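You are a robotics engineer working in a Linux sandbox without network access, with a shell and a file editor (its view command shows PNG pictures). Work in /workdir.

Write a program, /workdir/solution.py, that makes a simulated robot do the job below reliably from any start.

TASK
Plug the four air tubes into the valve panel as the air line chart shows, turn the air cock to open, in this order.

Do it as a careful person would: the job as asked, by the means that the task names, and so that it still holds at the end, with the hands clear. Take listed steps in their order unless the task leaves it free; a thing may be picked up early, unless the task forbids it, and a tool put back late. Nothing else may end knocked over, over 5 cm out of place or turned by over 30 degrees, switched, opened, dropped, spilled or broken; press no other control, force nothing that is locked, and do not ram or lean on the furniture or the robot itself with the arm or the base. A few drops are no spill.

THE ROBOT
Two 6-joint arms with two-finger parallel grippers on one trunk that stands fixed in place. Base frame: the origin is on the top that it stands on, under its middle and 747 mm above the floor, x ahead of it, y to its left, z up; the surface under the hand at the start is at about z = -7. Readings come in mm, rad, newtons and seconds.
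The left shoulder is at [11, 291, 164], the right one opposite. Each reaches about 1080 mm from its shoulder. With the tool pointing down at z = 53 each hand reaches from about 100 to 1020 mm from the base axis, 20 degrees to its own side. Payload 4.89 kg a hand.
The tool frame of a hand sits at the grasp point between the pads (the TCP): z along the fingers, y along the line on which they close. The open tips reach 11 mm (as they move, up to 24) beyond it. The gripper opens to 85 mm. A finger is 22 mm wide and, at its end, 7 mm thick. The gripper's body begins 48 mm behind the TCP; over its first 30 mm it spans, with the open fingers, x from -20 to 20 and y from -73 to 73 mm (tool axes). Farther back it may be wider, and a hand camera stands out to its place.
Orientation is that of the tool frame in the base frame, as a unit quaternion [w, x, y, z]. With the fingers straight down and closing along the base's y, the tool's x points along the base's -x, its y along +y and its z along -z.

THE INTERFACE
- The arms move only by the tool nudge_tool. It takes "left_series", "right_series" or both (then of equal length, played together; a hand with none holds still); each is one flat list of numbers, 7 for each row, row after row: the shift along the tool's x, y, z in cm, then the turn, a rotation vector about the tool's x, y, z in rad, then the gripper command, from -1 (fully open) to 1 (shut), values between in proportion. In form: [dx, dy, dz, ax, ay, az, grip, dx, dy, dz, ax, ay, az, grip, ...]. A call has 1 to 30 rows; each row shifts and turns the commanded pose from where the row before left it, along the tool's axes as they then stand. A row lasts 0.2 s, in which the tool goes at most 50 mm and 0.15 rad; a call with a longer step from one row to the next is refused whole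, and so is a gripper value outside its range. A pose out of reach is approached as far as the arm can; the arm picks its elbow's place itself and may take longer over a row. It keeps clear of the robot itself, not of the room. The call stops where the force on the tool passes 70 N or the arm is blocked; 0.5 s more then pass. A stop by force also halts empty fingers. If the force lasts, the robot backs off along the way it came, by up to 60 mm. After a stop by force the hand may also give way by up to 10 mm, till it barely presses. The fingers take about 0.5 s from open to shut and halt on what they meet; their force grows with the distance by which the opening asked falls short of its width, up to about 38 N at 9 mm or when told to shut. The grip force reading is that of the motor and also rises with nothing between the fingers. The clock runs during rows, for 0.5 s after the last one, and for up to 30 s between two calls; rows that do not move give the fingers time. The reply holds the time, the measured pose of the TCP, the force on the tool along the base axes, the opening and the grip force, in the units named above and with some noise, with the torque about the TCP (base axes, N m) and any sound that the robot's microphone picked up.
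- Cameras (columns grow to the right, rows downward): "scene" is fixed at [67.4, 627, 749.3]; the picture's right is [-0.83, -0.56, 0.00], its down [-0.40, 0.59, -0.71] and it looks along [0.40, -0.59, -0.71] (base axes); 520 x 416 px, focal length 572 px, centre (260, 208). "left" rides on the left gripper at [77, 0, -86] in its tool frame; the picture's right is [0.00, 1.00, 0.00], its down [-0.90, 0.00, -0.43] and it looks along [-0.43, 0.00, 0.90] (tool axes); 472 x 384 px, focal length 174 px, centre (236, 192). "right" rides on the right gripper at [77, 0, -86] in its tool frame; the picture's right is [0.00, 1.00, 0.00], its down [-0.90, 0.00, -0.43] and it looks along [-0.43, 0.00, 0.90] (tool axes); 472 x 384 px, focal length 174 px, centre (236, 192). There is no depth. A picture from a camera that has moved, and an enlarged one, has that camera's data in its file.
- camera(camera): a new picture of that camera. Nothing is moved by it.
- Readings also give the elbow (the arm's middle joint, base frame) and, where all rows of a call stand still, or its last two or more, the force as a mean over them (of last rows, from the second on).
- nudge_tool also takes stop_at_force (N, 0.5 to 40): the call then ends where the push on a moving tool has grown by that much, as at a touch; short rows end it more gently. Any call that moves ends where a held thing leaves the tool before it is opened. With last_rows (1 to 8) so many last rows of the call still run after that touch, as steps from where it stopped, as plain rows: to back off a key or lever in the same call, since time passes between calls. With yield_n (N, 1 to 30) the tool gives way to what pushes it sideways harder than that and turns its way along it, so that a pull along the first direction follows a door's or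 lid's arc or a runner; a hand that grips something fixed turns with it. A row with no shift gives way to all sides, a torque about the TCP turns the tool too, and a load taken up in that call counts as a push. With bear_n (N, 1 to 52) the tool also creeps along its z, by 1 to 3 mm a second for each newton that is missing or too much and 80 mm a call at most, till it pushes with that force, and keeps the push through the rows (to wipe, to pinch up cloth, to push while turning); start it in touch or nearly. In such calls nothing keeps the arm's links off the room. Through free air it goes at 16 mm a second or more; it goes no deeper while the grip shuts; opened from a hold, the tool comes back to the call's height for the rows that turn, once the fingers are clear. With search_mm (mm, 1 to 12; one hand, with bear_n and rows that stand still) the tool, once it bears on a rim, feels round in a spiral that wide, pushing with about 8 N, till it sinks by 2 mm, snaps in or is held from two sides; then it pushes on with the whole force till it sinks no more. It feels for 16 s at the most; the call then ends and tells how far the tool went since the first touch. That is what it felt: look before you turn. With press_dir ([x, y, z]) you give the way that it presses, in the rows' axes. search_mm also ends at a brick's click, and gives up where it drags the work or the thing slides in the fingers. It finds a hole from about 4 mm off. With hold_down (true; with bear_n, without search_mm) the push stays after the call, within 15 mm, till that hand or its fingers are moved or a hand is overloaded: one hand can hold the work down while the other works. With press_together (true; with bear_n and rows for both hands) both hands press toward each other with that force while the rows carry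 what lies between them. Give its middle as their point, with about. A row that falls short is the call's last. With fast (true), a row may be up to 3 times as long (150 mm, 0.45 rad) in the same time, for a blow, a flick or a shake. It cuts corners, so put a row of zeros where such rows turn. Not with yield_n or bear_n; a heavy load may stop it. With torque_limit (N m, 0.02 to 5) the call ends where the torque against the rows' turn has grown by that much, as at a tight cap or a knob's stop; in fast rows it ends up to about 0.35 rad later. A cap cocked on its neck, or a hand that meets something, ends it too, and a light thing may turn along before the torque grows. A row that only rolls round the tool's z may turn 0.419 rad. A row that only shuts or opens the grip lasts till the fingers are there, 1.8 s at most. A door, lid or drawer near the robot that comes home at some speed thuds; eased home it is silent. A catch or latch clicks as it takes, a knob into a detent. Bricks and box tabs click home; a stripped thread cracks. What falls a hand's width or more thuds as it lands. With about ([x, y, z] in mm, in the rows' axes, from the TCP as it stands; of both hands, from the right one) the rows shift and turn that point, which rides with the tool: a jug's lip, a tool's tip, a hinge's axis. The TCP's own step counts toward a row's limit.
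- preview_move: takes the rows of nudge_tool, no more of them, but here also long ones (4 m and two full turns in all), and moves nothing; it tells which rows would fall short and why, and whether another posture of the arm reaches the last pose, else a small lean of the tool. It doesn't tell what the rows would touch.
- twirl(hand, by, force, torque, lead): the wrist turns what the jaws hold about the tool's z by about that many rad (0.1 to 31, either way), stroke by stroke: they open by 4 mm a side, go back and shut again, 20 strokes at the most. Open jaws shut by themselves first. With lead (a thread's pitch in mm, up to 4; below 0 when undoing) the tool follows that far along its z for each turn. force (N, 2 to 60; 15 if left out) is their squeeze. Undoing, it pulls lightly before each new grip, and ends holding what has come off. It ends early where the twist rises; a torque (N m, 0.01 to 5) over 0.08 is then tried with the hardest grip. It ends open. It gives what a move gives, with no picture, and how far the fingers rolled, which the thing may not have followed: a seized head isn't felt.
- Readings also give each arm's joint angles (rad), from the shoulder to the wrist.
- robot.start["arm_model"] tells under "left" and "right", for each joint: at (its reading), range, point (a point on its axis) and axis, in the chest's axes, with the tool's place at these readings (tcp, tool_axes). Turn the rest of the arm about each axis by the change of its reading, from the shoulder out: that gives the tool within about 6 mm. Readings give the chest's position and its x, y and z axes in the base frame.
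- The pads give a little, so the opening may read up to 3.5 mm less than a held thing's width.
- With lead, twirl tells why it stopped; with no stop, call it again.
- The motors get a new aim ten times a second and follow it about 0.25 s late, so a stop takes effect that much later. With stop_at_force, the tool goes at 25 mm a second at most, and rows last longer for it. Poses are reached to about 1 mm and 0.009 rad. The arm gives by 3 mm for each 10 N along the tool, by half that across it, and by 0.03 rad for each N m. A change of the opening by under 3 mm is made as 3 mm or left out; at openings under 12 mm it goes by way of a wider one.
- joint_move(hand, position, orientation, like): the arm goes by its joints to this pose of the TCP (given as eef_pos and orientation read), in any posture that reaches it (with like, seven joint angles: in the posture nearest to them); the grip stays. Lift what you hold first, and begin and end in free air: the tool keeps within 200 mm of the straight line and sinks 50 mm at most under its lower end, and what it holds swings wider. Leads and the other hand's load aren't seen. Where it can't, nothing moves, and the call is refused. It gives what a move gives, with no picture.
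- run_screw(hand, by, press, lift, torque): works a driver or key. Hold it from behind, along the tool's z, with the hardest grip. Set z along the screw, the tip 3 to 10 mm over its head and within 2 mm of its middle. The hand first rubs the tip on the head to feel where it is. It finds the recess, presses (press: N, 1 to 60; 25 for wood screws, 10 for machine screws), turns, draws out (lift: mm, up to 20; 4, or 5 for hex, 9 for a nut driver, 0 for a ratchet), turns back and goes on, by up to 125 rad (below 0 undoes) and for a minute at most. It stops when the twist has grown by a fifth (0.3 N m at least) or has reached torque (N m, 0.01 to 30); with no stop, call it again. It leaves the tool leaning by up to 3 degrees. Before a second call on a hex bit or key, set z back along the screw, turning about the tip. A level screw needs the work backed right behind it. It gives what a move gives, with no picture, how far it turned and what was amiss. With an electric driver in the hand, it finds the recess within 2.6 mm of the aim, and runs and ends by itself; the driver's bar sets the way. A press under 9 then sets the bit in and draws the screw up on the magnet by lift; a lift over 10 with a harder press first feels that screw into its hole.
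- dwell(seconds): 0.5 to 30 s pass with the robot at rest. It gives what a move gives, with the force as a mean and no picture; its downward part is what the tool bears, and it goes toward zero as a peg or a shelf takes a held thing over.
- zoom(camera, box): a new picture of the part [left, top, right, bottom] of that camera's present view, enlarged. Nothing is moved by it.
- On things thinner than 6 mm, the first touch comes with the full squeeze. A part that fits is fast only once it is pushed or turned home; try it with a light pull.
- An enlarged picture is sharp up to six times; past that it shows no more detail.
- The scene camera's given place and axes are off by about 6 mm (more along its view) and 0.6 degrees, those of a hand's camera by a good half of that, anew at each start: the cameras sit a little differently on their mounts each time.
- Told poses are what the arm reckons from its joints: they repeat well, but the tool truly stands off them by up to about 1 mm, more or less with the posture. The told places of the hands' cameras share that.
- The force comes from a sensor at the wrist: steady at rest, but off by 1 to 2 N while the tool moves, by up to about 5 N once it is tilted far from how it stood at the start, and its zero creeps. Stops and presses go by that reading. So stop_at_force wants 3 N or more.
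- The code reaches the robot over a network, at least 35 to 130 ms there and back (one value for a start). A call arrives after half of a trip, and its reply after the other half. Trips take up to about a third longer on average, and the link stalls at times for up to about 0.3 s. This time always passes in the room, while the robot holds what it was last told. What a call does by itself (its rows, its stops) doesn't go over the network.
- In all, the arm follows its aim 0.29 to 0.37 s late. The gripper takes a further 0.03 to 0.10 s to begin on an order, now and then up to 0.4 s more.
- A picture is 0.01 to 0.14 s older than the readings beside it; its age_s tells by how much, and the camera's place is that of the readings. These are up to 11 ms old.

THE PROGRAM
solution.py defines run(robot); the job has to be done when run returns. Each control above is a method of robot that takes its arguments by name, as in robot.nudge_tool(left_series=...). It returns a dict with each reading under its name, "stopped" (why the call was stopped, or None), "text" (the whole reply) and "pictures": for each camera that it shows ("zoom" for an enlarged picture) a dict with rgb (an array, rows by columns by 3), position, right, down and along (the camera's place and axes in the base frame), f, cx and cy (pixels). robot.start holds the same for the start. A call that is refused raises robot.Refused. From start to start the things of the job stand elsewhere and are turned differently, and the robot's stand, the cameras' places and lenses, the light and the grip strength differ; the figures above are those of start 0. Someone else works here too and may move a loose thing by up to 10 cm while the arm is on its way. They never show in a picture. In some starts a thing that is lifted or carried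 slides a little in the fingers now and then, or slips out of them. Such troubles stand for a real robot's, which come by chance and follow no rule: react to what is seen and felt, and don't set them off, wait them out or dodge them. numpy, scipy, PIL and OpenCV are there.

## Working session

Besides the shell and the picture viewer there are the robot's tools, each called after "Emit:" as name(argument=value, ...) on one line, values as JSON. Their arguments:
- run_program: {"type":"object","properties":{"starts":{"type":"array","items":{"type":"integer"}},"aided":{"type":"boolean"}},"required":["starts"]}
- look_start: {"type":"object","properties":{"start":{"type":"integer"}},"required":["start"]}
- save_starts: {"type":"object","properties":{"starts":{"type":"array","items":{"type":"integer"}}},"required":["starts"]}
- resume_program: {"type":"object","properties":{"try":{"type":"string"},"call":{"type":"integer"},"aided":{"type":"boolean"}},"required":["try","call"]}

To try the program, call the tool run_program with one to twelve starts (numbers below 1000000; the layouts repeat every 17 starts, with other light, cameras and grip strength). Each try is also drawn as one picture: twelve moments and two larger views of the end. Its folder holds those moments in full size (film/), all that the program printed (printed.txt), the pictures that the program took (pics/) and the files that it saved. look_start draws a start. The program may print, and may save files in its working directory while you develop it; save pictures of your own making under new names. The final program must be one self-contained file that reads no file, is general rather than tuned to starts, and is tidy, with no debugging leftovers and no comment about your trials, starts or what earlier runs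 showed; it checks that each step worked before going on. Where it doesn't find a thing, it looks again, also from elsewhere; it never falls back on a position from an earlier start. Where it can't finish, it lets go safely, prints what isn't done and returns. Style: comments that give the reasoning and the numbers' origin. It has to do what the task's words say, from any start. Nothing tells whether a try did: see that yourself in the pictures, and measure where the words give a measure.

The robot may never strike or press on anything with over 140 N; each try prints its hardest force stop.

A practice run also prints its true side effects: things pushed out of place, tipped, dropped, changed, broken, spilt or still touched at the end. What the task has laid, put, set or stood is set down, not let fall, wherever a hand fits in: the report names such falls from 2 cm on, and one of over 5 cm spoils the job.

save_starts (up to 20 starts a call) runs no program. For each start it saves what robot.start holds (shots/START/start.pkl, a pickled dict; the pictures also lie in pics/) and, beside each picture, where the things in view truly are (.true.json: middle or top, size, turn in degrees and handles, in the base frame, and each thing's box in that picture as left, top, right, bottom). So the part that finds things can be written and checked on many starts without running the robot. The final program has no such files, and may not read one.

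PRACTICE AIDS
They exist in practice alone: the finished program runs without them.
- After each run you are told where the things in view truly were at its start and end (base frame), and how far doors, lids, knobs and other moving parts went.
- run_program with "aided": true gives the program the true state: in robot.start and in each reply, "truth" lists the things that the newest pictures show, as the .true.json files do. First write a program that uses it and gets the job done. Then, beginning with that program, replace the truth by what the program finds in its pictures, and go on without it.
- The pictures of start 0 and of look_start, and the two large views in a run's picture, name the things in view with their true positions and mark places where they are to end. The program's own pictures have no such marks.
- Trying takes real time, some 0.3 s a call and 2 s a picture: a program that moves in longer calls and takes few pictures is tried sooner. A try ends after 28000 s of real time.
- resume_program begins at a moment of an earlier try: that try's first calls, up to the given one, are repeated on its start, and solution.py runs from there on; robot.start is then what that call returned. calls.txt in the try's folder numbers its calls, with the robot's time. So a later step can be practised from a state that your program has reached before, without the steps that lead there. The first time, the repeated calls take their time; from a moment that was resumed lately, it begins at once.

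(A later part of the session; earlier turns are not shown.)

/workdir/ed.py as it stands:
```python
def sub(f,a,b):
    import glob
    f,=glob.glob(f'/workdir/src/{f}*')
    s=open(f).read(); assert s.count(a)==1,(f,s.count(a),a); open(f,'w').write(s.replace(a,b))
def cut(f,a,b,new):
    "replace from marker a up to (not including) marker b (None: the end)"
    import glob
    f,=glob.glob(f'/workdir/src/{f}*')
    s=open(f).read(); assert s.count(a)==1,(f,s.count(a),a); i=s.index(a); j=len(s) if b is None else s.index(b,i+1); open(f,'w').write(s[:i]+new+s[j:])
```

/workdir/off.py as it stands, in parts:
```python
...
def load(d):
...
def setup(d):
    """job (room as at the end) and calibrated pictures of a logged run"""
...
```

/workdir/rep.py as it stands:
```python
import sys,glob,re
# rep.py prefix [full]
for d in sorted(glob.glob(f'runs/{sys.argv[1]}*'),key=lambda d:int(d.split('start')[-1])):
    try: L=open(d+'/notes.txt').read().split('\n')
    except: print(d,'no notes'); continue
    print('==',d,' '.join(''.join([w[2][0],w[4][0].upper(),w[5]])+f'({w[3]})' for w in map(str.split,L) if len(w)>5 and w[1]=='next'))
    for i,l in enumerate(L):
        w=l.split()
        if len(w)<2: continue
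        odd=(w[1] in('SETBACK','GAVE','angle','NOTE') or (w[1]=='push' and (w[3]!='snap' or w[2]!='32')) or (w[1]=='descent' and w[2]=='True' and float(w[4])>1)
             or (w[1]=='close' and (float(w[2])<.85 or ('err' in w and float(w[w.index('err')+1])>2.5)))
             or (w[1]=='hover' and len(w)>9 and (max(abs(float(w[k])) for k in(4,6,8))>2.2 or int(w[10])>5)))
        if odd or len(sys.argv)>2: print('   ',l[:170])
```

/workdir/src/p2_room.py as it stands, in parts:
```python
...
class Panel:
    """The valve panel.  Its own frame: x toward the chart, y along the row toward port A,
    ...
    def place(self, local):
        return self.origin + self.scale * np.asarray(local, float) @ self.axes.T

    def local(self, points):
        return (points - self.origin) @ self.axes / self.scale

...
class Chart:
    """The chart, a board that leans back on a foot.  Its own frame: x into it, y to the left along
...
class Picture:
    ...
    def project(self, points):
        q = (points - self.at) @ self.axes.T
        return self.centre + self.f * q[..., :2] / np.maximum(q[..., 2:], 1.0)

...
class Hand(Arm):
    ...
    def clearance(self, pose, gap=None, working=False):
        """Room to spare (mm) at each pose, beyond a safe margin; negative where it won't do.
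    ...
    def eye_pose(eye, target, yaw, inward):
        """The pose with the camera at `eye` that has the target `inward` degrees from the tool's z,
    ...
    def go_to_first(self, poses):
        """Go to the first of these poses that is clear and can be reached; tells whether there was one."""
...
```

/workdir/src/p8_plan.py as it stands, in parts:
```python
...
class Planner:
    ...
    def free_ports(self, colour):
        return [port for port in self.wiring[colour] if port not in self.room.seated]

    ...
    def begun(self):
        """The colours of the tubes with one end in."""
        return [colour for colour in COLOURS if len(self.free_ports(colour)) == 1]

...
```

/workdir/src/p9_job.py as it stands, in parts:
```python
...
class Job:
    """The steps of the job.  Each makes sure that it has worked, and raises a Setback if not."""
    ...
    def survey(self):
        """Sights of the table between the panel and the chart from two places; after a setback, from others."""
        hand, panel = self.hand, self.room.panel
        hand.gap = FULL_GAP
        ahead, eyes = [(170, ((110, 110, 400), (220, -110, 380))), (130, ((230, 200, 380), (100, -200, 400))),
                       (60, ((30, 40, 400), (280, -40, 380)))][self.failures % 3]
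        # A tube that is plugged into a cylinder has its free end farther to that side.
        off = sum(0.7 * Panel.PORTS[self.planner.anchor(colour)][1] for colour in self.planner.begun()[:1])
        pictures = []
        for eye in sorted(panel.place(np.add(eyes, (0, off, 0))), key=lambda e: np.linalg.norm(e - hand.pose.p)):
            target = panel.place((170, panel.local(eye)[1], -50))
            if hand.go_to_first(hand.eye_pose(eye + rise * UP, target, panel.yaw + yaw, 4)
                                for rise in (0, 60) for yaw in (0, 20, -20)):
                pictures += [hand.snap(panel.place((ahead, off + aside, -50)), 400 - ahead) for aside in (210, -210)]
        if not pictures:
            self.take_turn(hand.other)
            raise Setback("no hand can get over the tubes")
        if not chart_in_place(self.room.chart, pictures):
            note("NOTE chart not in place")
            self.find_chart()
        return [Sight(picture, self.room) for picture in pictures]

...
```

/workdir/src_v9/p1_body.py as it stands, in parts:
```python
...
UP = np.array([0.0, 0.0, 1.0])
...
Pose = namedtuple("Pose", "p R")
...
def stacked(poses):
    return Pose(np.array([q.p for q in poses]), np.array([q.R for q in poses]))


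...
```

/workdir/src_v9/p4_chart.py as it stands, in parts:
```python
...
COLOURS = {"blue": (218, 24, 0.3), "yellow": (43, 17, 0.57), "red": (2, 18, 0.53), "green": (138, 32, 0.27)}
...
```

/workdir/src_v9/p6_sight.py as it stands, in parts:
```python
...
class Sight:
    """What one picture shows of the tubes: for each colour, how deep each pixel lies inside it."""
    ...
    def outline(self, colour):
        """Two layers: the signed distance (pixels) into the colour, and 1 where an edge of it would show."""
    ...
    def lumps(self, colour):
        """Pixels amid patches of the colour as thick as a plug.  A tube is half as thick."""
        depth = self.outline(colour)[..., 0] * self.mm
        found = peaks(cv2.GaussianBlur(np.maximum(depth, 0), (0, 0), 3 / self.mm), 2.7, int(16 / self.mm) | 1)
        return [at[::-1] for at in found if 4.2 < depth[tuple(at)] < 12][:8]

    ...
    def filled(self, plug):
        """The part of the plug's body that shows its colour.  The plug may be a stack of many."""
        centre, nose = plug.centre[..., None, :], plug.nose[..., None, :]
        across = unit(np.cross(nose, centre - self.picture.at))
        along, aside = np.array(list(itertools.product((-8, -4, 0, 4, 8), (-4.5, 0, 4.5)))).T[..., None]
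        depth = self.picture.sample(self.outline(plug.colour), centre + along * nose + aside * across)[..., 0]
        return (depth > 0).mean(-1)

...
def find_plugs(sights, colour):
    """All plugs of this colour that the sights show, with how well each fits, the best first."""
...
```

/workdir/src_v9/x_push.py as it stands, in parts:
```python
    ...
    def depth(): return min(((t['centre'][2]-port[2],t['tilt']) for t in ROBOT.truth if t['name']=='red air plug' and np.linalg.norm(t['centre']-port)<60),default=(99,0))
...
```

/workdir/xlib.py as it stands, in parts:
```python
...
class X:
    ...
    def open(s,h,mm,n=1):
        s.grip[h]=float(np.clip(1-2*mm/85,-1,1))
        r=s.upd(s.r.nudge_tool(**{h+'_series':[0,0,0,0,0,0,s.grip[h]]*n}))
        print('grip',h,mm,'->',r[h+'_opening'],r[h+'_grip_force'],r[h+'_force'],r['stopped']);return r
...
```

```bash
cd /workdir && python rep.py 052; ls runs/052_start1116/pics | head -12
```

```text
== runs/052_start1105 rLD(-1) rL3(-1) bR1(-1) bLC(0) gRB(-1) gR4(0) yLA(-2) yR2(0)
    308 NOTE turn [-26.5  24.7  10.2]  []
    309 NOTE turn [-4.   1.4  1.3] stopped in row 17 (right hand): the forc []
    313 angle 89.75
== runs/052_start1106 yR2(0) yRA(0) rR3(-2) rRD(0) bR1(0) bLC(0) gRB(-3) gR4(0)
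    296 NOTE turn [-15.7  29.   15.6]  []
    297 NOTE turn [-2.4  0.1  3. ] stopped in row 17 (right hand): the forc []
    301 angle 90.25
== runs/052_start1107 bLC(-1) bL1(0) yRA(-3) yL~(-28) yR2(0) rLD(-2) rL3(-8) gRB(-2) gL4(-9)
    337 NOTE turn [-15.4  13.3   1.5]  []
    338 NOTE turn [-1.7  0.6 -1.1] stopped in row 17 (right hand): the forc []
    342 angle 89.5
== runs/052_start1108 rLD(0) rL3(0) bLC(-1) bR1(0) yR2(-4) yRA(-4) yL~(-28) yRA(-1) gR4(-2) gLB(-2)
    223 SETBACK no room for the right hand at the yellow plug
    289 NOTE beside [ 447. -271.  -45.] 
    289 NOTE freeing [4, 8, 14, 16, 18] 2 0.0
    403 NOTE turn [-18.9  11.6   3.5]  []
    404 NOTE turn [-1.  -0.1  0.2] stopped in row 24 (right hand): the forc []
    408 angle 89.5
== runs/052_start1109 rLD(0) rL3(0) gRB(-2) gL~(-28) gR4(0) yR2(-3) yLA(-9) bLC(-1) bL1(0)
    335 NOTE turn [-20.7  17.8   4.9]  []
    336 NOTE turn [-1.4  0.2  0.2] stopped in row 25 (right hand): the forc []
    340 angle 89.75
== runs/052_start1110 gRB(-1) gL4(0) yR2(-2) yRA(0) rLD(-1) rL3(-1) bR1(-3) bLC(0)
    273 SETBACK no loose plug was found where a hand can take it
    277 SETBACK no loose plug was found where a hand can take it
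    319 NOTE turn [-12.5  11.6   3.9]  []
    320 NOTE turn [-1.9  0.1  0.1] stopped in row 15 (right hand): the forc []
    324 angle 89.5
== runs/052_start1111 gRB(-1) gR4(0) yR2(-1) yRA(0) rRD(-3) rL3(0) bR1(-3) bRC(0)
    301 NOTE turn [-13.7  11.6   3.2]  []
    302 NOTE turn [-1.9  2.5 -1. ] stopped in row 14 (right hand): the forc []
    306 angle 89.5
== runs/052_start1112 bR1(-3) bR~(-28) bRC(0) rR3(-3) rRD(0) gRB(-3) gR4(-14) gL~(-28) gL4(-3) yR2(-4) yRA(-1)
    239 SETBACK no clear way for the right hand
    259 close 0.81 [-5.5  1.4  0. ] [0. 0.] 
    259 SETBACK the green plug is not where it was seen
    360 NOTE turn [-24.   23.8  10.8]  []
    361 NOTE turn [-1.9  0.9  0.6] stopped in row 19 (right hand): the forc []
    365 angle 89.5
== runs/052_start1113 bR1(-1) bRC(0) yR2(-2) yRA(-1) rR3(-2) rRD(0) gRB(-1) gL4(-1)
    294 NOTE turn [-13.5  15.1   7.5]  []
    295 NOTE turn [-1.3  0.9  2.3] stopped in row 16 (right hand): the forc []
    299 angle 89.25
== runs/052_start1114 bLC(-1) bL1(0) rLD(-1) rL3(0) yR2(-3) yRA(-1) gRB(-3) gR4(-2)
    297 NOTE turn [-11.    6.8   3.8]  []
    298 NOTE turn [-0.3  0.   0.3] stopped in row 14 (right hand): the forc []
    302 angle 89.5
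== runs/052_start1115 rLD(-1) rL3(-1) bLC(-2) bL1(0) gL4(-1) gRB(0) yL2(-8) yRA(0)
    300 NOTE turn [-22.8  19.4   3.3]  []
    301 NOTE turn [-1.9  0.5  0.1] stopped in row 26 (right hand): the forc []
    305 angle 90.0
== runs/052_start1116 bRC(-3) bL1(0) yR2(-28) yLA(-13) gL4(-6) gLB(-1) rRD(0) rL3(0)
    144 NOTE held back 10 1 1 40.0
    146 NOTE held back 10 2 1 35.0
    148 NOTE held back 10 1 1 42.0
    152 NOTE held back 10 3 3 91.0
    156 NOTE held back 10 3 3 102.0
    158 NOTE held back 10 2 1 97.0
    169 SETBACK no loose plug was found where a hand can take it
    328 NOTE turn [-19.2   4.9   2.4]  []
    329 NOTE turn [-0.5 -0.6 -0.9] stopped in row 23 (right hand): the forc []
    333 angle 89.0
000_left.json
000_left.png
000_right.json
000_right.png
000_scene.json
000_scene.png
001_right.json
001_right.png
011_left.json
011_left.png
015_zoom.json
015_zoom.png
```

View /workdir/runs/052_start1116/film.png

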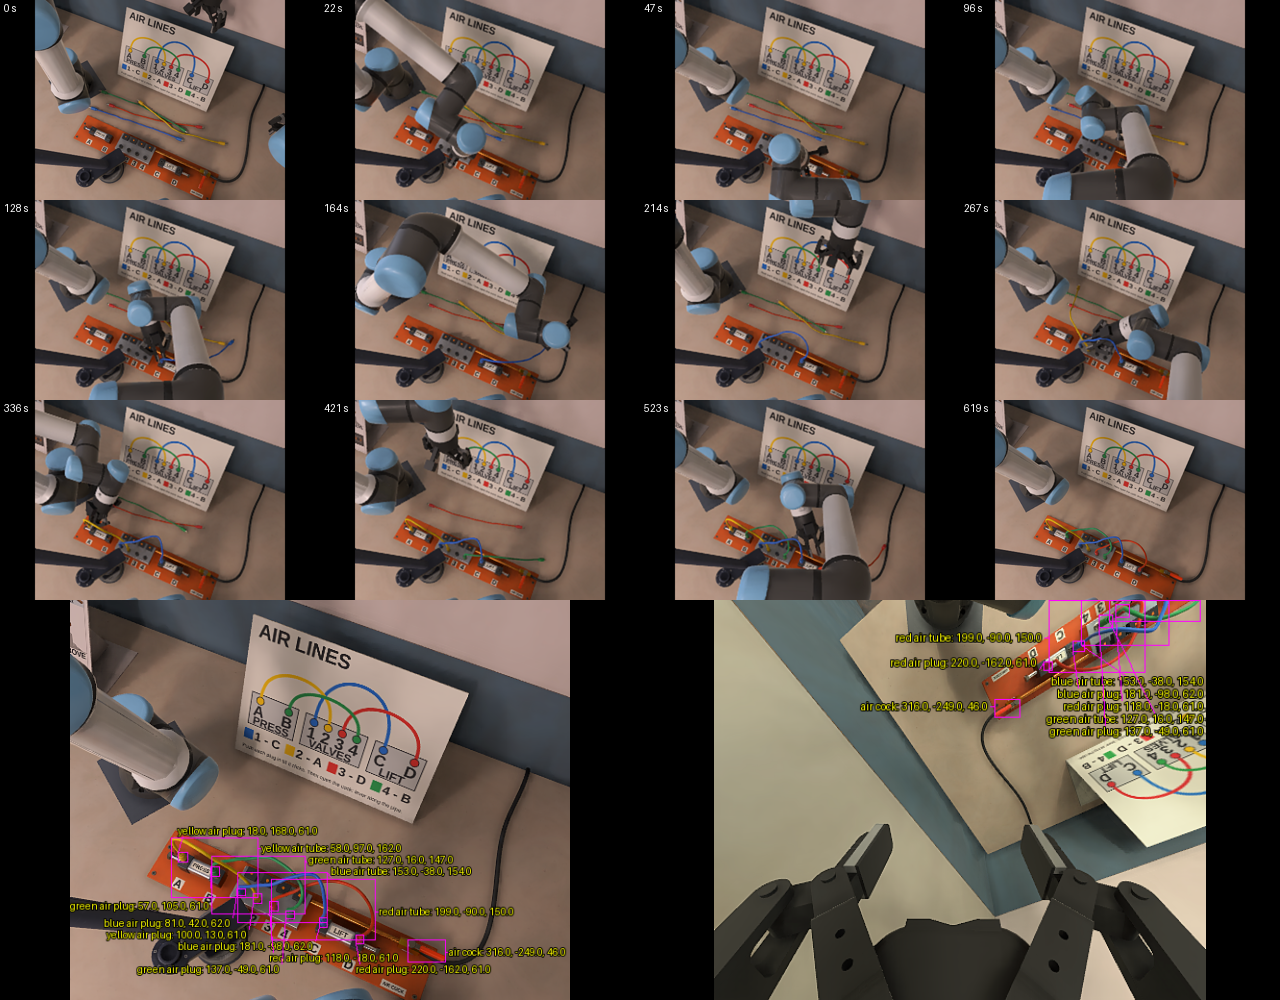

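```bash
cd /workdir && cat off.py t_top.py t_m.py; sed -n '/^2[5-9][0-9] /p' runs/052_start1110/notes.txt | cut -c1-170; echo; sed -n '/^1[3-8][0-9] /p' runs/052_start1116/notes.txt | cut -c1-170; echo;  sed -n '/^2[1-8][0-9] /p' runs/052_start1112/notes.txt | cut -c1-170
```

```text
import glob,pickle,sys,json
for f in sorted(glob.glob('src/p[0-9]_*.py')): exec(compile(open(f).read(),f,'exec'))
class FH:
    def __init__(s,gap=85,mount=None): s.gap=gap; s.mount=np.zeros(6) if mount is None else np.array(mount)
def load(d):
    log=pickle.load(open(d+'/log.pkl','rb')); pics=[]; gap={'left':85,'right':85}
    for i,(n,k,r) in enumerate(log):
        for p in r.get('pictures',{}).values():
            if p['rgb'].ndim==1: p['rgb']=cv2.imdecode(p['rgb'],1)
        for h in gap:
            if h+'_opening' in r: gap[h]=r[h+'_opening']
        if n in('camera','zoom') and k['camera']!='scene':
            p=Picture(list(r['pictures'].values())[0],FH(gap[k['camera']])); p.name=k['camera']; p.truth=r.get('truth'); p.call=i; pics.append(p)
    return log,pics
def truth0(s):
    T={}
    for f in glob.glob(f'shots/{s%17}/pics/*.true.json'):
        for t in json.load(open(f))['things']: T[(t['name'],tuple(t['centre']))]=t
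    return list(T.values())

def setup(d):
    """job (room as at the end) and calibrated pictures of a logged run"""
    import os
    d=d if '/' in d else 'runs/'+d
    log,pics=load(d)
    class RB: start=log[0][2]
    job=Job(RB); room=job.room
    for p in pics: p.hand=job.hands[p.name=='right']
    if os.path.exists(d+'/room.pkl'):
        r=pickle.load(open(d+'/room.pkl','rb')); room.table=r['table']; room.walls=r['walls']; job.wiring=r['wiring']
        room.panel=Panel([0,0,0],0); room.panel.__dict__.update(r['panel']); room.chart=Chart([0,0,0],0,1); room.chart.__dict__.update(r['chart'])
        for h,m,q in zip(job.hands,r['mounts'],r['rests']): h.mount=m; h.rest=h.station=Pose(*q)
    else:
        room.walls=find_walls(pics[0],room.table) or find_walls(pics[1],room.table); k=[p.name for p in pics].index('left')
        for hand in job.hands:
            while hand.clearance(hand.rest) < 5 and abs(hand.rest.p[1]) > 200: hand.rest = hand.station = shifted(hand.rest, (0, -20 * hand.side, 0))
        room.panel=find_plate(pics[k],room.table); sight=[]
        for i,p in enumerate(pics[k+2:k+12]):
            p.remount(p.hand.mount); c=p.on_level(np.array(p.rgb.shape[1::-1])/2,room.panel.origin[2]); a=room.panel.local(c)[1]
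            for n in ('AB' if a>90 else 'CD' if a<-90 else '1234'):
                px=find_ring(p,room.panel.ports[n],13,room.panel.scale)
                if px is not None: sight.append((p,n,px))
            if sight: room.panel,miss=fit_panel(room.panel,sight,job.hands)
        room.table=room.panel.origin[2]-Panel.MOUTH_HEIGHT*room.panel.scale
        room.chart,job.wiring=read_chart(pics[k+1].remount(job.hands[0].mount),room); P=room.panel; C=room.chart
        pickle.dump(dict(table=room.table,walls=room.walls,panel=P and P.__dict__,chart=C and C.__dict__,mounts=[h.mount for h in job.hands],rests=[tuple(h.rest) for h in job.hands],wiring=job.wiring),open(d+'/room.pkl','wb'))
    for p in pics: p.remount(p.hand.mount)
    job.planner=Planner(room,job.hands,job.wiring)
    return log,pics,job
def at_call(job,log,n):
    for _,_,r in log[:n+1]: job.readings.update(r)
def true_plugs(T):
    out=[]
    for t in T or []:
        if t['name'].endswith('air plug'):
            col=t['name'].split()[0]; c=np.array(t['centre']); tube=[u for u in T if u['name']==col+' air tube']
            if not tube: continue
            back=min((np.array(k) for k in tube[0]['corners']),key=lambda k:np.linalg.norm(k-c))
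            n=unit(c-back); out.append(Plug(col,c-3.3*n,n))
    return out
def err(p,T):
    c=[q for q in T if q.colour==p.colour]
    if not c: return 'none'
    q=min(c,key=lambda q:np.linalg.norm(q.centre-p.centre)); d=p.centre-q.centre; a=unit(np.cross(UP,q.nose))
    return f'{d@q.nose:5.1f} {d@a:5.1f} {d[2]:5.1f} yaw {wrap(bearing(p.nose)-bearing(q.nose)):4.0f} tilt {p.tilt:4.0f}/{q.tilt:3.0f}'

def sim_job(s):
    """a Job with the room taken from the truth of a saved start"""
    st=pickle.load(open(f'shots/{s}/start.pkl','rb')); T=truth0(s)
    class RB: start=st
    job=Job(RB); room=job.room
    ch=[t for t in T if 'chart' in t['name']][0]; ck=[t for t in T if t['name']=='air cock'][0]
    room.walls=pickle.load(open('walls.pkl','rb'))[s%17]; yaw=bearing(room.walls[0][0]); room.table=ch['foot_top_z'][0]
    room.panel=Panel(np.array(ck['pivot'])-turn(UP,yaw)@Panel.COCK,yaw)
    cy=wrap(ch['yaw']+90); room.chart=Chart(np.array([*ch['centre'][:2],room.table])-level(cy)*ch['size'][1]/2,cy,ch['size'][0])
    job.wiring=dict(blue=('1','C'),yellow=('A','2'),red=('3','D'),green=('B','4'))
    return job,true_plugs(T)
def note(*a): pass
def TRUTH(*a): return ''
def explain(h,pose,gap=21,working=True):
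    room,other=h.room,h.other; joints,at,P,r=h.balls(pose,gap); out={}
    if np.isnan(joints).any(): return 'unreach'
    margin=np.where(np.arange(len(r))<h.HAND,12.,3. if working else 20.)
    def put(k,d,first=0): d=(d-r)[first:]; out[f'{k}{d.argmin()+first}']=round(d.min())
    put('fix',room.fixed_distance(P)-margin); put('chart',room.chart.distance(P)-margin-.6); put('low',np.where(r<15,999,room.low_distance(P)-margin))
    put('upper',segment_distance(P,at['shoulder'],at['upper_end'])-82,h.WRIST); put('shoul',segment_distance(P,at['shoulder'],h.base)-90,h.WRIST)
    put('fore',segment_distance(P,at['elbow'],at['fore_end'])-62,h.HAND)
    put('base',segment_distance(P,h.base*[1,1,0],h.base)-85,h.WRIST); put('obase',segment_distance(P,other.base*[1,1,0],other.base)-85,h.WRIST)
    ix=np.arange(len(r)); put('arch',room.arch_distance(P).clip(-999,999)-np.select([ix<h.ELBOW,np.tile(not working,len(r)),ix<h.HAND,r>21],[-999,25,5,-15],-999))
    _,_,c,sz=other.balls(other.station,85); D=cdist(P,c)-sz; put(f'oth{np.unravel_index((D-r[:,None]).argmin(),D.shape)[1]}_',D.min(1)-28)
    rm=np.minimum(joints-h.limits[:,0],h.limits[:,1]-joints); out[f'j{rm.argmin()+1}']=round(3*(rm.min()-4))
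    k=min(out,key=out.get); return f'{k}:{out[k]}'
# t_top.py run call ... : survey pictures rectified in the panel frame
from off import *
ims=[]
for a in sys.argv[1:]:
    d,_,call=a.partition(':'); log,pics,job=setup(d); P=job.room.panel
    call=int(call or [l.split()[0] for l in open(f'runs/{d}/notes.txt') if ' seen ' in l][0])
    G=level_grid(P.place((180,0,0))*[1,1,0]+job.room.table*UP,300,620,2.0,P.axes)[::-1,::-1]
    ps=[p for p in pics if p.call<=call][-4:]; row=[]
    for pair in (ps[:2],ps[2:]):
        im=np.zeros(G.shape[:2]+(3,),np.uint8)
        for p in pair:
            s=p.sample(p.rgb,G); m=s.any(2); im[m]=s[m]
        im=im.copy()
        for y in range(-600,601,100):
            for x in range(-100,481,100): cv2.circle(im,(int((620-y)/2),int((480-x)/2)),1+(x==0 and y==0),(255,0,255),-1)
        row.append(im)
    ims.append(np.hstack(row))
cv2.imwrite('v/a.png',np.vstack(ims)[...,::-1])
# t_m.py run call 'seated' : merits of all moves at a survey
from off import *
import time
np.set_printoptions(linewidth=200,suppress=True)
d,call=sys.argv[1],int(sys.argv[2]); log,pics,job=setup(d); room=job.room; P=room.panel; pl=job.planner
for w in map(str.split,open(f'runs/{d}/notes.txt')):
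    if w[1]=='next': port,col=w[5],w[2]
    if w[1]=='push' and w[3]=='snap' and int(w[0])<=call: room.seated[port]=col
for p in sys.argv[3:]: room.seated.pop(p)
at_call(job,log,call); S=[Sight(p,room) for p in [p for p in pics if p.call<=call][-4:]]
plugs=[p for c in pl.begun() or COLOURS for p,_ in find_plugs(S,c)[:len(pl.free_ports(c))]]
t=time.time(); m=pl.next_move(plugs,S); print('time',round(time.time()-t,1),m and (m.plug.colour,m.hand.name,m.port,m.swing,m.lay,round(m.merit)))
loose={c for c in COLOURS if not pl.anchor(c)}
for p in plugs:
    print(p.colour,P.local(p.centre).round(),round(wrap(bearing(p.nose)-P.yaw)),loose&set().union(*(s.lying_across(p.colour) for s in S)),[(m.hand.name[0]+m.port,round(m.merit),m.swing.item(),m.lay and m.lay.item()) for m in pl.plug_ins(p) if m.port])
for k,v in pl.known.items():
    if isinstance(k,str): print(k,v.round().astype(int))
261 hover 
262 push 32 snap [0.6, -0.8, -13.2] 14.9 1.3 0.3 2 ): it sank and bears a
273 seen []
273 SETBACK no loose plug was found where a hand can take it
277 seen []
277 SETBACK no loose plug was found where a hand can take it
285 seen [('b', 78, 350, 32)]
285 next blue 0 left C swing -15.0 lay None slant 45 landed r 310 b 75 (lay 50.0) nose 72 tilt 32 z 15
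293 close 0.97 [ 2.4  0.9 -1.3] [0. 0.] 
295 descent False False 0.6

141 hover 
142 push 32 snap [1.2, -0.3, -9.3] 13.0 0.3 -0.6 2 ): it sank and bears a
144 NOTE held back 10 1 1 40.0
146 NOTE held back 10 2 1 35.0
148 NOTE held back 10 1 1 42.0
152 NOTE held back 10 3 3 91.0
156 NOTE held back 10 3 3 102.0
158 NOTE held back 10 2 1 97.0
169 seen []
169 SETBACK no loose plug was found where a hand can take it
173 seen [('y', 227, 226, 29)]
173 next yellow -13 left A swing -25.0 lay None slant 37 landed r 313 b 42 (lay 10.0) nose 33 tilt 29 z 7
181 close 0.97 [-2.1 -5.4  3. ] [0. 0.] 
184 descent True True -2.8

210 descent True True -1.2
223 hover 
224 push 32 snap [0.6, -0.3, -13.4] 16.1 0.4 -1.1 2 ): it sank and bears a
231 seen [('g', 181, 384, 2)]
231 next green -14 right 4 swing -15.0 lay None slant 22 landed r 311 b 58 (lay 20.0) nose 8 tilt 2 z 7
239 SETBACK no clear way for the right hand
245 seen [('g', 182, 384, -6)]
245 next green -28 left ~ swing None lay None slant -15 landed r 311 b 57 (lay None) nose -5 tilt -6 z 7
253 close 0.95 [11.  2.  0.] [0. 0.] 
259 close 0.81 [-5.5  1.4  0. ] [0. 0.] 
259 SETBACK the green plug is not where it was seen
269 seen [('g', 182, 391, 24)]
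269 next green -3 left 4 swing -15.0 lay None slant 37 landed r 317 b 58 (lay None) nose 47 tilt 24 z 12
275 close 0.98 [ 2.3 -1.1 -1.9] [0. 0.] 
278 descent False False 0.4
284 hover 
285 push 32 snap [-0.2, 0.5, -9.8] 12.4 0.2 -0.4 1 : it sank and bears ag
```

```bash
cd /workdir && python t_top.py 052_start1110:273 052_start1110:277 052_start1116:169 052_start1112:231
```

```text
(no output)
```

View /workdir/v/a.png

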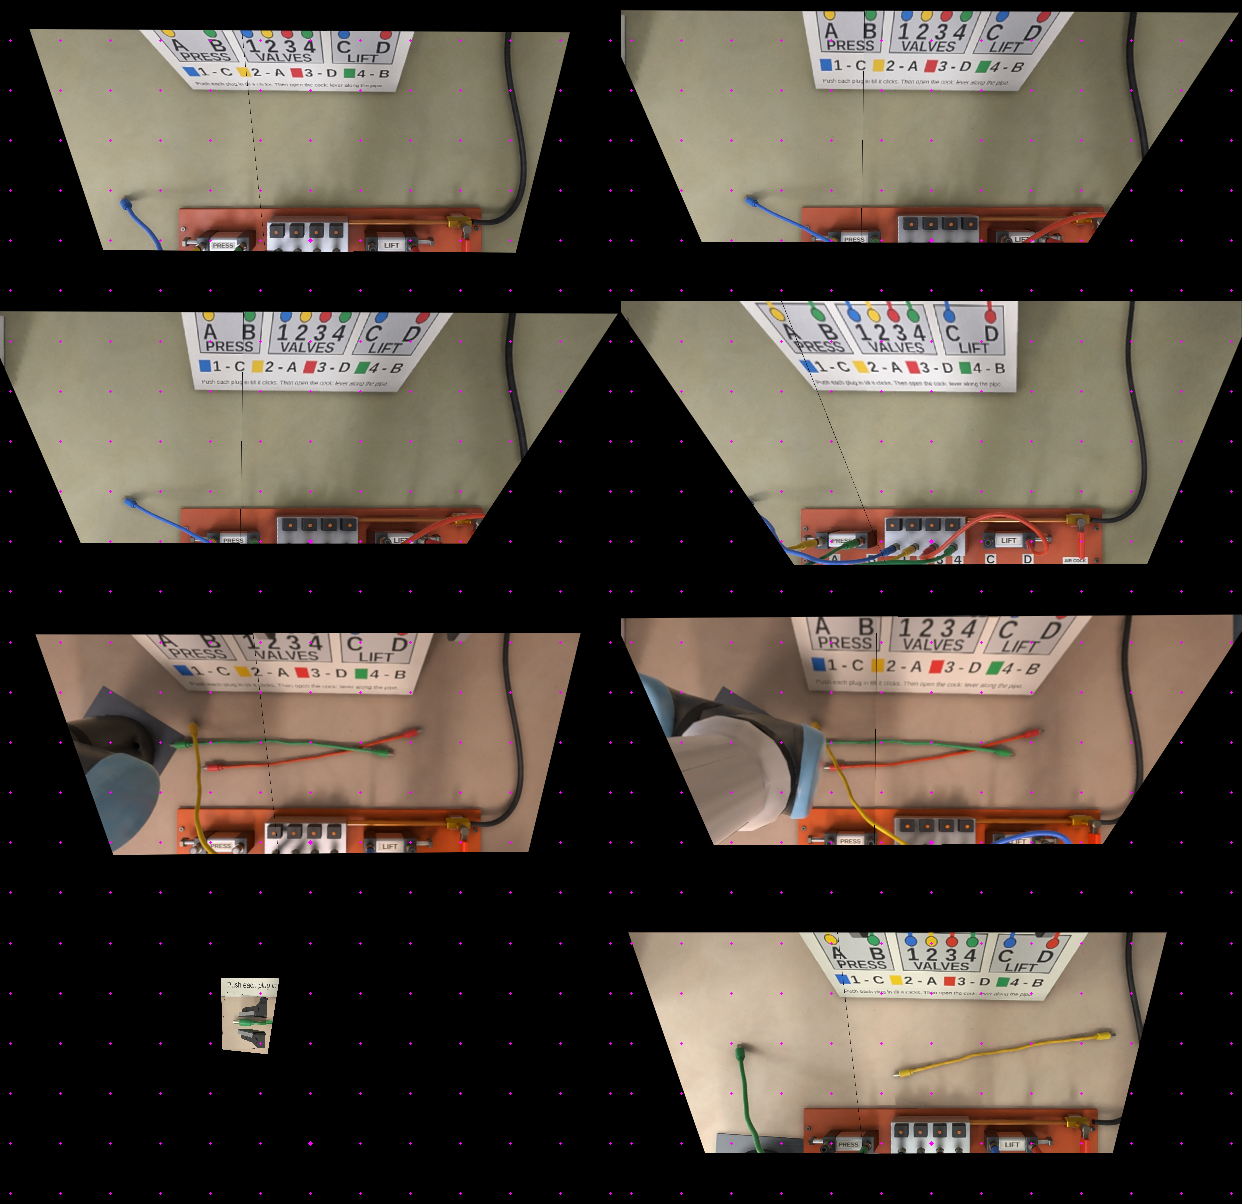

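```bash
cd /workdir && cat > t_fs.py <<'E'
# t_fs.py run:call:colour ... : candidate fits at a survey
from off import *
ims=[]
for a in sys.argv[1:]:
    d,call,col=a.split(':'); call=int(call); log,pics,job=setup(d); room=job.room; P=room.panel
    for w in map(str.split,open(f'runs/{d}/notes.txt')):
        if w[1]=='next': port,c=w[5],w[2]
        if w[1]=='push' and w[3]=='snap' and int(w[0])<=call: room.seated[port]=c
    S=[Sight(p,room) for p in [p for p in pics if p.call<=call][-4:]]
    _f=fit_plug; res=[]
    def fit_plug(g,s,any_way=True):
        r=_f(g,s,any_way); res.append(r); print('  guess',P.local(g.centre).round(),'->',P.local(r[0].centre).round(),'tilt',round(r[0].tilt),'fit',round(r[1],2),[round(float(x.filled(r[0])),2) for x in s]); return r
    print(a,[len(s.lumps(col)) for s in S],[round(s.mm,2) for s in S]); find_plugs(S,col); fit_plug=_f
    if not res: continue
    p=max(res,key=lambda r:r[1])[0]; row=[]
    for s in S:
        u,v=s.picture.project(p.centre)
        if 0<u<s.picture.rgb.shape[1] and 0<v<s.picture.rgb.shape[0]:
            for im in (s.picture.rgb,np.dstack([(s.outline(col)[...,0]>0)*255,s.maps[col]*255,s.maps[col]*255]).astype(np.uint8)):
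                row.append(cv2.resize(cv2.getRectSubPix(np.ascontiguousarray(im),(70,70),(float(round(u)),float(round(v)))),(280,280),interpolation=cv2.INTER_NEAREST))
    row+=[np.zeros((280,280,3),np.uint8)]*4
    ims.append(np.hstack(row[:4]))
cv2.imwrite('v/a.png',np.vstack(ims)[...,::-1])
E
python t_fs.py 052_start1110:273:blue 052_start1110:277:blue 052_start1110:285:blue 052_start1116:169:yellow
```

```text
052_start1110:273:blue [3, 0, 6, 0] [np.float64(1.33), np.float64(1.33), np.float64(1.46), np.float64(1.46)]
052_start1110:277:blue [6, 0, 7, 1] [np.float64(1.46), np.float64(1.46), np.float64(1.8), np.float64(1.81)]
052_start1110:285:blue [5, 2, 8, 8] [np.float64(1.94), np.float64(1.92), np.float64(2.77), np.float64(2.78)]
052_start1116:169:yellow [6, 0, 6, 5] [np.float64(1.33), np.float64(1.34), np.float64(1.47), np.float64(1.46)]Traceback (most recent call last):
  File "/workdir/t_fs.py", line 23, in <module>
    cv2.imwrite('v/a.png',np.vstack(ims)[...,::-1])
                          ~~~~~~~~~^^^^^
    return _nx.concatenate(arrs, 0, dtype=dtype, casting=casting)
           ~~~~~~~~~~~~~~~^^^^^^^^^^^^^^^^^^^^^^^^^^^^^^^^^^^^^^^
ValueError: need at least one array to concatenate
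```

View /workdir/v/a.png

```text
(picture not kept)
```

```bash
cd /workdir && sed -i 's/^from off import \*/from off import *\nimport off/; s/    _f=fit_plug; res=\[\]/    _f=off.fit_plug; res=[]/; s/    print(a,\[len/    off.fit_plug=fit_plug; print(a,[len/; s/find_plugs(S,col); fit_plug=_f/find_plugs(S,col); off.fit_plug=_f/' t_fs.py && python t_fs.py 052_start1110:273:blue 052_start1110:277:blue 052_start1110:285:blue 052_start1116:169:yellow | grep -v "fit 0\.[0-4]" | grep -v "fit -0"
```

```text
052_start1110:273:blue [3, 0, 6, 0] [np.float64(1.33), np.float64(1.33), np.float64(1.46), np.float64(1.46)]
052_start1110:277:blue [6, 0, 7, 1] [np.float64(1.46), np.float64(1.46), np.float64(1.8), np.float64(1.81)]
052_start1110:285:blue [5, 2, 8, 8] [np.float64(1.94), np.float64(1.92), np.float64(2.77), np.float64(2.78)]
  guess [ 74. 357. -45.] -> [ 78. 350. -37.] tilt 32 fit 0.95 [1.0, 0.0, 1.0, 1.0]
  guess [ 680. -802.  -45.] -> [ 679. -802.  -44.] tilt 23 fit 0.58 [0.0, 0.0, 0.0, 1.0]
052_start1116:169:yellow [6, 0, 6, 5] [np.float64(1.33), np.float64(1.34), np.float64(1.47), np.float64(1.46)]
  guess [229. 224. -40.] -> [231. 225. -43.] tilt 51 fit 0.63 [1.0, 0.0, 0.87, 0.0]
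  guess [226. 226. -45.] -> [231. 225. -44.] tilt 52 fit 0.63 [1.0, 0.0, 0.87, 0.0]
  guess [233. 227. -45.] -> [231. 225. -44.] tilt 52 fit 0.63 [1.0, 0.0, 0.87, 0.0]
```

```bash
cd /workdir && python t_fs.py 052_start1110:273:blue && cat > t_tmp.py <<'E'
from off import *
ims=[]
for d,call,col,at in (('052_start1110',273,'blue',(78,350,-37)),('052_start1110',277,'blue',(78,350,-37)),('052_start1116',169,'yellow',(227,226,-44))):
    log,pics,job=setup(d); room=job.room; P=room.panel
    S=[Sight(p,room) for p in [p for p in pics if p.call<=call][-4:]]; row=[]
    for s in S:
        u,v=s.picture.project(P.place(at))
        if 0<u<s.picture.rgb.shape[1] and 0<v<s.picture.rgb.shape[0]:
            print(call,u,v,s.picture.rgb.shape,s.lumps(col),(s.outline(col)[int(v)-4:int(v)+5,int(u)-4:int(u)+5,0]*s.mm).max(), np.linalg.norm(P.place(at)-s.picture.at)/s.picture.f,s.mm)
            for im in (s.picture.rgb,np.dstack([(s.outline(col)[...,0]>0)*255,s.maps[col]*255,s.maps[col]*255]).astype(np.uint8)):
                row.append(cv2.resize(cv2.getRectSubPix(np.ascontiguousarray(im),(70,70),(float(round(u)),float(round(v)))),(280,280),interpolation=cv2.INTER_NEAREST))
    row+=[np.zeros((280,280,3),np.uint8)]*4
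    ims.append(np.hstack(row[:4]))
cv2.imwrite('v/b.png',np.vstack(ims)[...,::-1])
E
python t_tmp.py
```

```text
052_start1110:273:blue [3, 0, 6, 0] [np.float64(1.33), np.float64(1.33), np.float64(1.46), np.float64(1.46)]
  guess [ 44. 231.  35.] -> [ 44. 231.  35.] tilt -90 fit 0.0 [0.27, 0.0, 0.53, 0.0]
  guess [ 42. 243.  24.] -> [ 42. 243.  24.] tilt -90 fit 0.0 [0.27, 0.0, 0.67, 0.0]
  guess [ 33. 326. -45.] -> [ 33. 326. -45.] tilt -90 fit 0.0 [0.47, 0.0, 0.0, 0.0]
  guess [-11. 294. -45.] -> [-11. 294. -45.] tilt -90 fit 0.0 [0.47, 0.0, 0.0, 0.0]
  guess [  7. 303. -45.] -> [  7. 303. -45.] tilt -90 fit 0.0 [0.47, 0.0, 0.0, 0.0]
  guess [ 11. 222. -45.] -> [ 11. 222. -45.] tilt -90 fit 0.0 [0.0, 0.0, 1.0, 0.0]
  guess [ 26. 248. -45.] -> [ 26. 248. -45.] tilt -90 fit 0.0 [0.0, 0.0, 0.87, 0.0]
  guess [ 32. 261. -45.] -> [ 32. 261. -45.] tilt -90 fit 0.0 [0.0, 0.0, 0.8, 0.0]
  guess [ 39. 276. -45.] -> [ 39. 276. -45.] tilt -90 fit 0.0 [0.0, 0.0, 0.73, 0.0]
  guess [ 54. 309. -45.] -> [ 54. 309. -45.] tilt -90 fit 0.0 [0.0, 0.0, 0.73, 0.0]
  guess [ 58. 318. -45.] -> [ 58. 318. -45.] tilt -90 fit 0.0 [0.0, 0.0, 0.6, 0.0]
273 402.3850024716424 97.57720979512516 (384, 472, 3) [array([383,  53]), array([364,   4]), array([368,  24])] 12.381451246441982 1.8162000667194178 1.332303230145167
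273 346.31675774183054 97.70562987745257 (384, 472, 3) [array([210,   0]), array([227,  15]), array([252,  35]), array([265,  43]), array([279,  52]), array([309,  70]), array([316,  75])] 12.186696489084255 1.3603148437605574 1.4581038121879757
277 346.31675774183054 97.70562987745257 (384, 472, 3) [array([210,   0]), array([227,  15]), array([252,  35]), array([265,  43]), array([279,  52]), array([309,  70]), array([316,  75])] 12.186696489084255 1.3603148437605574 1.4581038121879757
169 275.70293036328246 243.943091072707 (384, 472, 3) [array([275, 243]), array([285,   0]), array([300,  40]), array([298,  24]), array([276, 224]), array([295, 101])] 8.94376846719731 1.585456708719186 1.325002735881083
169 230.98567908419494 243.5928493890296 (384, 472, 3) [array([76,  0]), array([137,  50]), array([105,  25]), array([172,  96]), array([231, 248]), array([205, 184])] 5.82577811027749 1.3400251959534175 1.473603971223802
```

View /workdir/v/b.png

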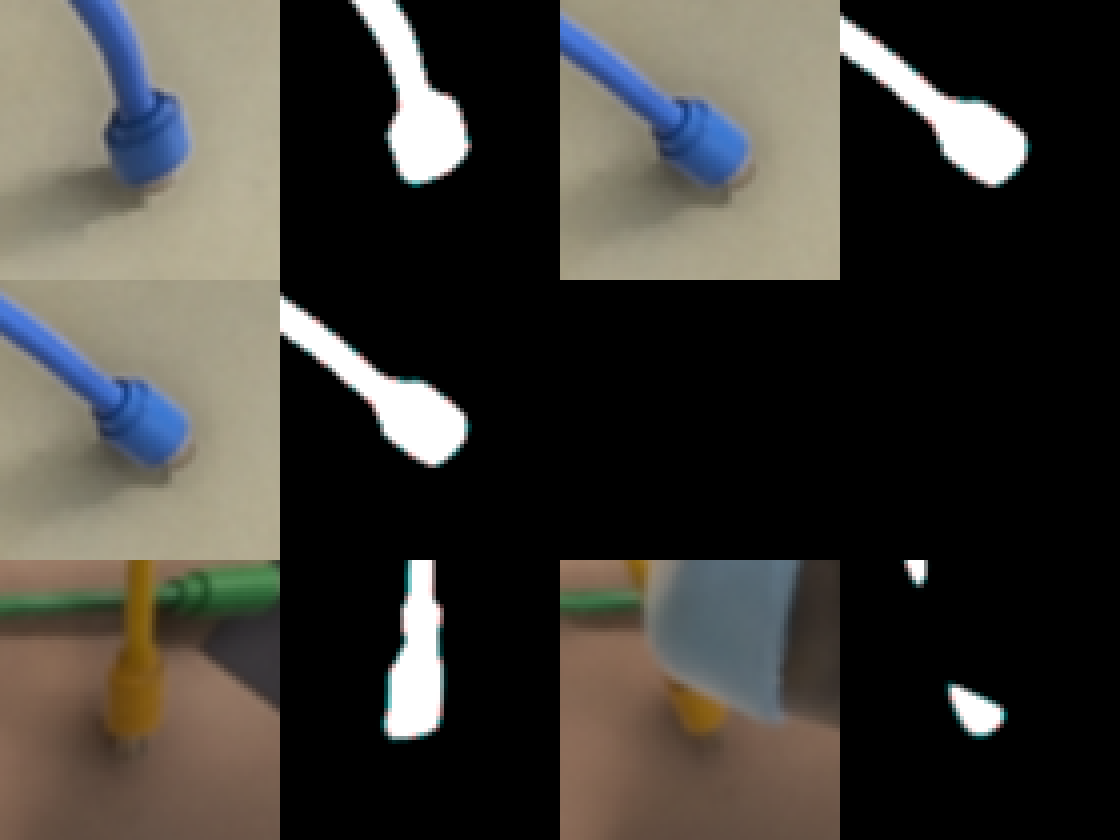

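```bash
cd /workdir && python - <<'E'
from ed import *
sub('p6','''        """Pixels amid patches of the colour as thick as a plug.  A tube is half as thick."""''','''        """Pixels amid patches of the colour as thick as a plug.  A tube is half as thick;
        toward the picture's edge, a plug can look twice as thick."""''')
sub('p6','if 4.2 < depth[tuple(at)] < 12][:8]','if 4.2 < depth[tuple(at)] < 16][:10]')
sub('p9','''            if hand.go_to_first(hand.eye_pose(eye + rise * UP, target, panel.yaw + yaw, 4)
                                for rise in (0, 60) for yaw in (0, 20, -20)):''','''            # If the other arm is in the way, it looks from higher up, or from nearer its own side.
            shifts = panel.axes @ np.array([(0, 0, 0), (0, 0, 60), (0, 120 * hand.side, 0)]).T
            if hand.go_to_first(hand.eye_pose(eye + shift, target, panel.yaw + yaw, 4)
                                for shift in shifts.T for yaw in (0, 20, -20)):''')
sub('p9','''            shifts = panel.axes @ np.array([(0, 0, 0), (0, 0, 60), (0, 120 * hand.side, 0)]).T
''','''            shifts = (0, 60 * UP, 120 * hand.side * panel.axes[:, 1])
''')
sub('p9','for shift in shifts.T for','for shift in shifts for')
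E
cat > t_tmp.py <<'E'
from off import *
for d in sorted(glob.glob('runs/052*'))+sorted(glob.glob('runs/043*')):
    r=pickle.load(open(d+'/room.pkl','rb'))
    s=int(d.split('start')[1]); st=pickle.load(open(f'shots/{s%17}/start.pkl','rb'))
    class RB: start=st
    job=Job(RB); room=job.room
    room.table=r['table']; room.walls=r['walls']; room.panel=Panel([0,0,0],0); room.panel.__dict__.update(r['panel']); room.chart=Chart([0,0,0],0,1); room.chart.__dict__.update(r['chart'])
    for h,m,q in zip(job.hands,r['mounts'],r['rests']): h.mount=m; h.rest=h.station=Pose(*q)
    panel=room.panel; room.seated={'A':'x','D':'x'}; out=[]
    for hand in job.hands:
        for port in 'AB14CD':
            off=0.7*Panel.PORTS[port][1]; o=''
            for eye in panel.place(np.add(((110, 110, 400), (220, -110, 380)),(0,off,0))):
                target = panel.place((170, panel.local(eye)[1], -50))
                sp=hand.clearance(stacked([hand.eye_pose(eye + shift, target, panel.yaw + yaw, 4) for shift in (0, 60 * UP, 120 * hand.side * panel.axes[:, 1], 200 * hand.side * panel.axes[:, 1]) for yaw in (0, 20, -20)]),85)
                o+=str(np.argmax(sp>0)//3) if (sp>0).any() else '-'
            out.append(hand.name[0]+port+':'+o)
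    print(s%17,*out)
E
python t_tmp.py
```

```text
0 lA:00 lB:00 l1:00 l4:00 lC:00 lD:00 rA:20 rB:00 r1:00 r4:00 rC:00 rD:00
1 lA:00 lB:00 l1:00 l4:00 lC:00 lD:00 rA:00 rB:00 r1:00 r4:00 rC:00 rD:00
2 lA:00 lB:00 l1:00 l4:00 lC:00 lD:00 rA:20 rB:00 r1:00 r4:00 rC:00 rD:00
3 lA:00 lB:00 l1:00 l4:00 lC:00 lD:00 rA:20 rB:20 r1:20 r4:00 rC:00 rD:00
4 lA:00 lB:00 l1:00 l4:00 lC:00 lD:00 rA:20 rB:20 r1:20 r4:00 rC:00 rD:00
5 lA:00 lB:00 l1:00 l4:00 lC:00 lD:00 rA:20 rB:00 r1:00 r4:00 rC:00 rD:00
6 lA:00 lB:00 l1:00 l4:00 lC:00 lD:00 rA:20 rB:00 r1:00 r4:00 rC:00 rD:00
7 lA:00 lB:00 l1:00 l4:00 lC:00 lD:00 rA:20 rB:20 r1:20 r4:00 rC:00 rD:00
8 lA:00 lB:00 l1:00 l4:00 lC:00 lD:00 rA:20 rB:20 r1:00 r4:00 rC:00 rD:00
9 lA:00 lB:00 l1:00 l4:00 lC:00 lD:00 rA:20 rB:20 r1:00 r4:00 rC:00 rD:00
10 lA:00 lB:00 l1:00 l4:00 lC:00 lD:00 rA:32 rB:22 r1:20 r4:20 rC:00 rD:00
11 lA:00 lB:00 l1:00 l4:00 lC:00 lD:00 rA:20 rB:20 r1:00 r4:00 rC:00 rD:00
0 lA:00 lB:00 l1:00 l4:00 lC:00 lD:00 rA:20 rB:00 r1:00 r4:00 rC:00 rD:00
1 lA:00 lB:00 l1:00 l4:00 lC:00 lD:00 rA:00 rB:00 r1:00 r4:00 rC:00 rD:00
3 lA:00 lB:00 l1:00 l4:00 lC:00 lD:00 rA:20 rB:20 r1:20 r4:00 rC:00 rD:00
4 lA:00 lB:00 l1:00 l4:00 lC:00 lD:00 rA:20 rB:20 r1:20 r4:00 rC:00 rD:00
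5 lA:00 lB:00 l1:00 l4:00 lC:00 lD:00 rA:20 rB:00 r1:00 r4:00 rC:00 rD:00
9 lA:00 lB:00 l1:00 l4:00 lC:00 lD:00 rA:20 rB:20 r1:00 r4:00 rC:00 rD:00
11 lA:00 lB:00 l1:00 l4:00 lC:00 lD:00 rA:20 rB:20 r1:00 r4:00 rC:00 rD:00
12 lA:00 lB:00 l1:00 l4:00 lC:00 lD:00 rA:20 rB:20 r1:20 r4:00 rC:00 rD:00
13 lA:00 lB:00 l1:00 l4:00 lC:00 lD:00 rA:20 rB:20 r1:20 r4:00 rC:00 rD:00
14 lA:00 lB:00 l1:00 l4:00 lC:00 lD:00 rA:00 rB:00 r1:00 r4:00 rC:00 rD:00
16 lA:00 lB:00 l1:00 l4:00 lC:00 lD:00 rA:20 rB:00 r1:00 r4:00 rC:00 rD:00
11 lA:00 lB:00 l1:00 l4:00 lC:00 lD:00 rA:20 rB:20 r1:00 r4:00 rC:00 rD:00
```

```bash
cd /workdir && python - <<'E'
from ed import *
sub('p9','''            shifts = (0, 60 * UP, 120 * hand.side * panel.axes[:, 1])
''','''            shifts = (0, 60 * UP, *np.outer((120, 200), hand.side * panel.axes[:, 1]))
''')
E
cat > t_tmp.py <<'E'
from off import *
import time
d=sys.argv[1]; log,pics,job=setup(d); room=job.room; P=room.panel; pl=job.planner; n=0; t=time.time()
for l in open(f'{d}/notes.txt'):
    w=l.split()
    if w[1]=='next': port,col=w[5],w[2]
    if w[1]=='push' and w[3]=='snap': room.seated[port]=col
    if w[1]=='seen':
        call=int(w[0]); old=eval(l.split('seen')[1]); ps=[p for p in pics if p.call<=call][-4:]; ps=[p for p in ps if p.call>call-8 and p.at[2]>300]
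        S=[Sight(p,room) for p in ps]
        new=[(p.colour[0],*P.local(p.centre)[:2].round().astype(int).tolist(),round(p.tilt)) for c in pl.begun() or COLOURS if pl.free_ports(c) for p,_ in find_plugs(S,c)[:len(pl.free_ports(c))]]
        near=lambda a,B: any(a[0]==b[0] and abs(a[1]-b[1])+abs(a[2]-b[2])<8 for b in B)
        lost=[a for a in old if not near(a,new)]; gained=[a for a in new if not near(a,old)]; n+=1
        if lost or gained: print(d,call,'lost',lost,'gained',gained)
print(d,n,round(time.time()-t))
E
nproc; ls -d runs/052* | OMP_NUM_THREADS=1 xargs -P 4 -n 1 python t_tmp.py
```

```text
2
runs/052_start1106 8 21
runs/052_start1108 60 lost [] gained [('g', 254, 28, -3)]
runs/052_start1108 123 lost [] gained [('g', 253, 28, -5)]
runs/052_start1108 184 lost [] gained [('g', 254, 28, -5)]
runs/052_start1108 10 22
runs/052_start1107 9 29
runs/052_start1105 8 42
runs/052_start1110 273 lost [] gained [('b', 79, 349, 31)]
runs/052_start1110 277 lost [] gained [('b', 79, 351, 32)]
runs/052_start1110 10 33
runs/052_start1112 11 26
runs/052_start1113 8 19
runs/052_start1109 9 65
runs/052_start1114 8 18
runs/052_start1111 8 61
runs/052_start1115 8 17
runs/052_start1116 173 lost [('y', 227, 226, 29)] gained []
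runs/052_start1116 9 32
```

```bash
cd /workdir && cat > t_tmp.py <<'E'
from off import *
log,pics,job=setup('052_start1116'); room=job.room; P=room.panel; room.seated={'C':'blue','1':'blue','2':'yellow'}
print([(p.call,P.local(p.at).round()) for p in pics if 160<p.call<=173])
for lo in (160,165,169):
    S=[Sight(p,room) for p in pics if lo<p.call<=173]
    print(lo,[(P.local(p.centre).round(),round(f,2)) for p,f in find_plugs(S,'yellow')])
E
python t_tmp.py
```

```text
[(164, array([224., -97., 377.])), (165, array([224., -97., 377.])), (168, array([116., 125., 398.])), (169, array([116., 125., 398.])), (172, array([ 107., -187.,  396.])), (173, array([ 107., -187.,  396.]))]
160 []
165 []
169 [(array([227., 226., -45.]), 0.88)]
```

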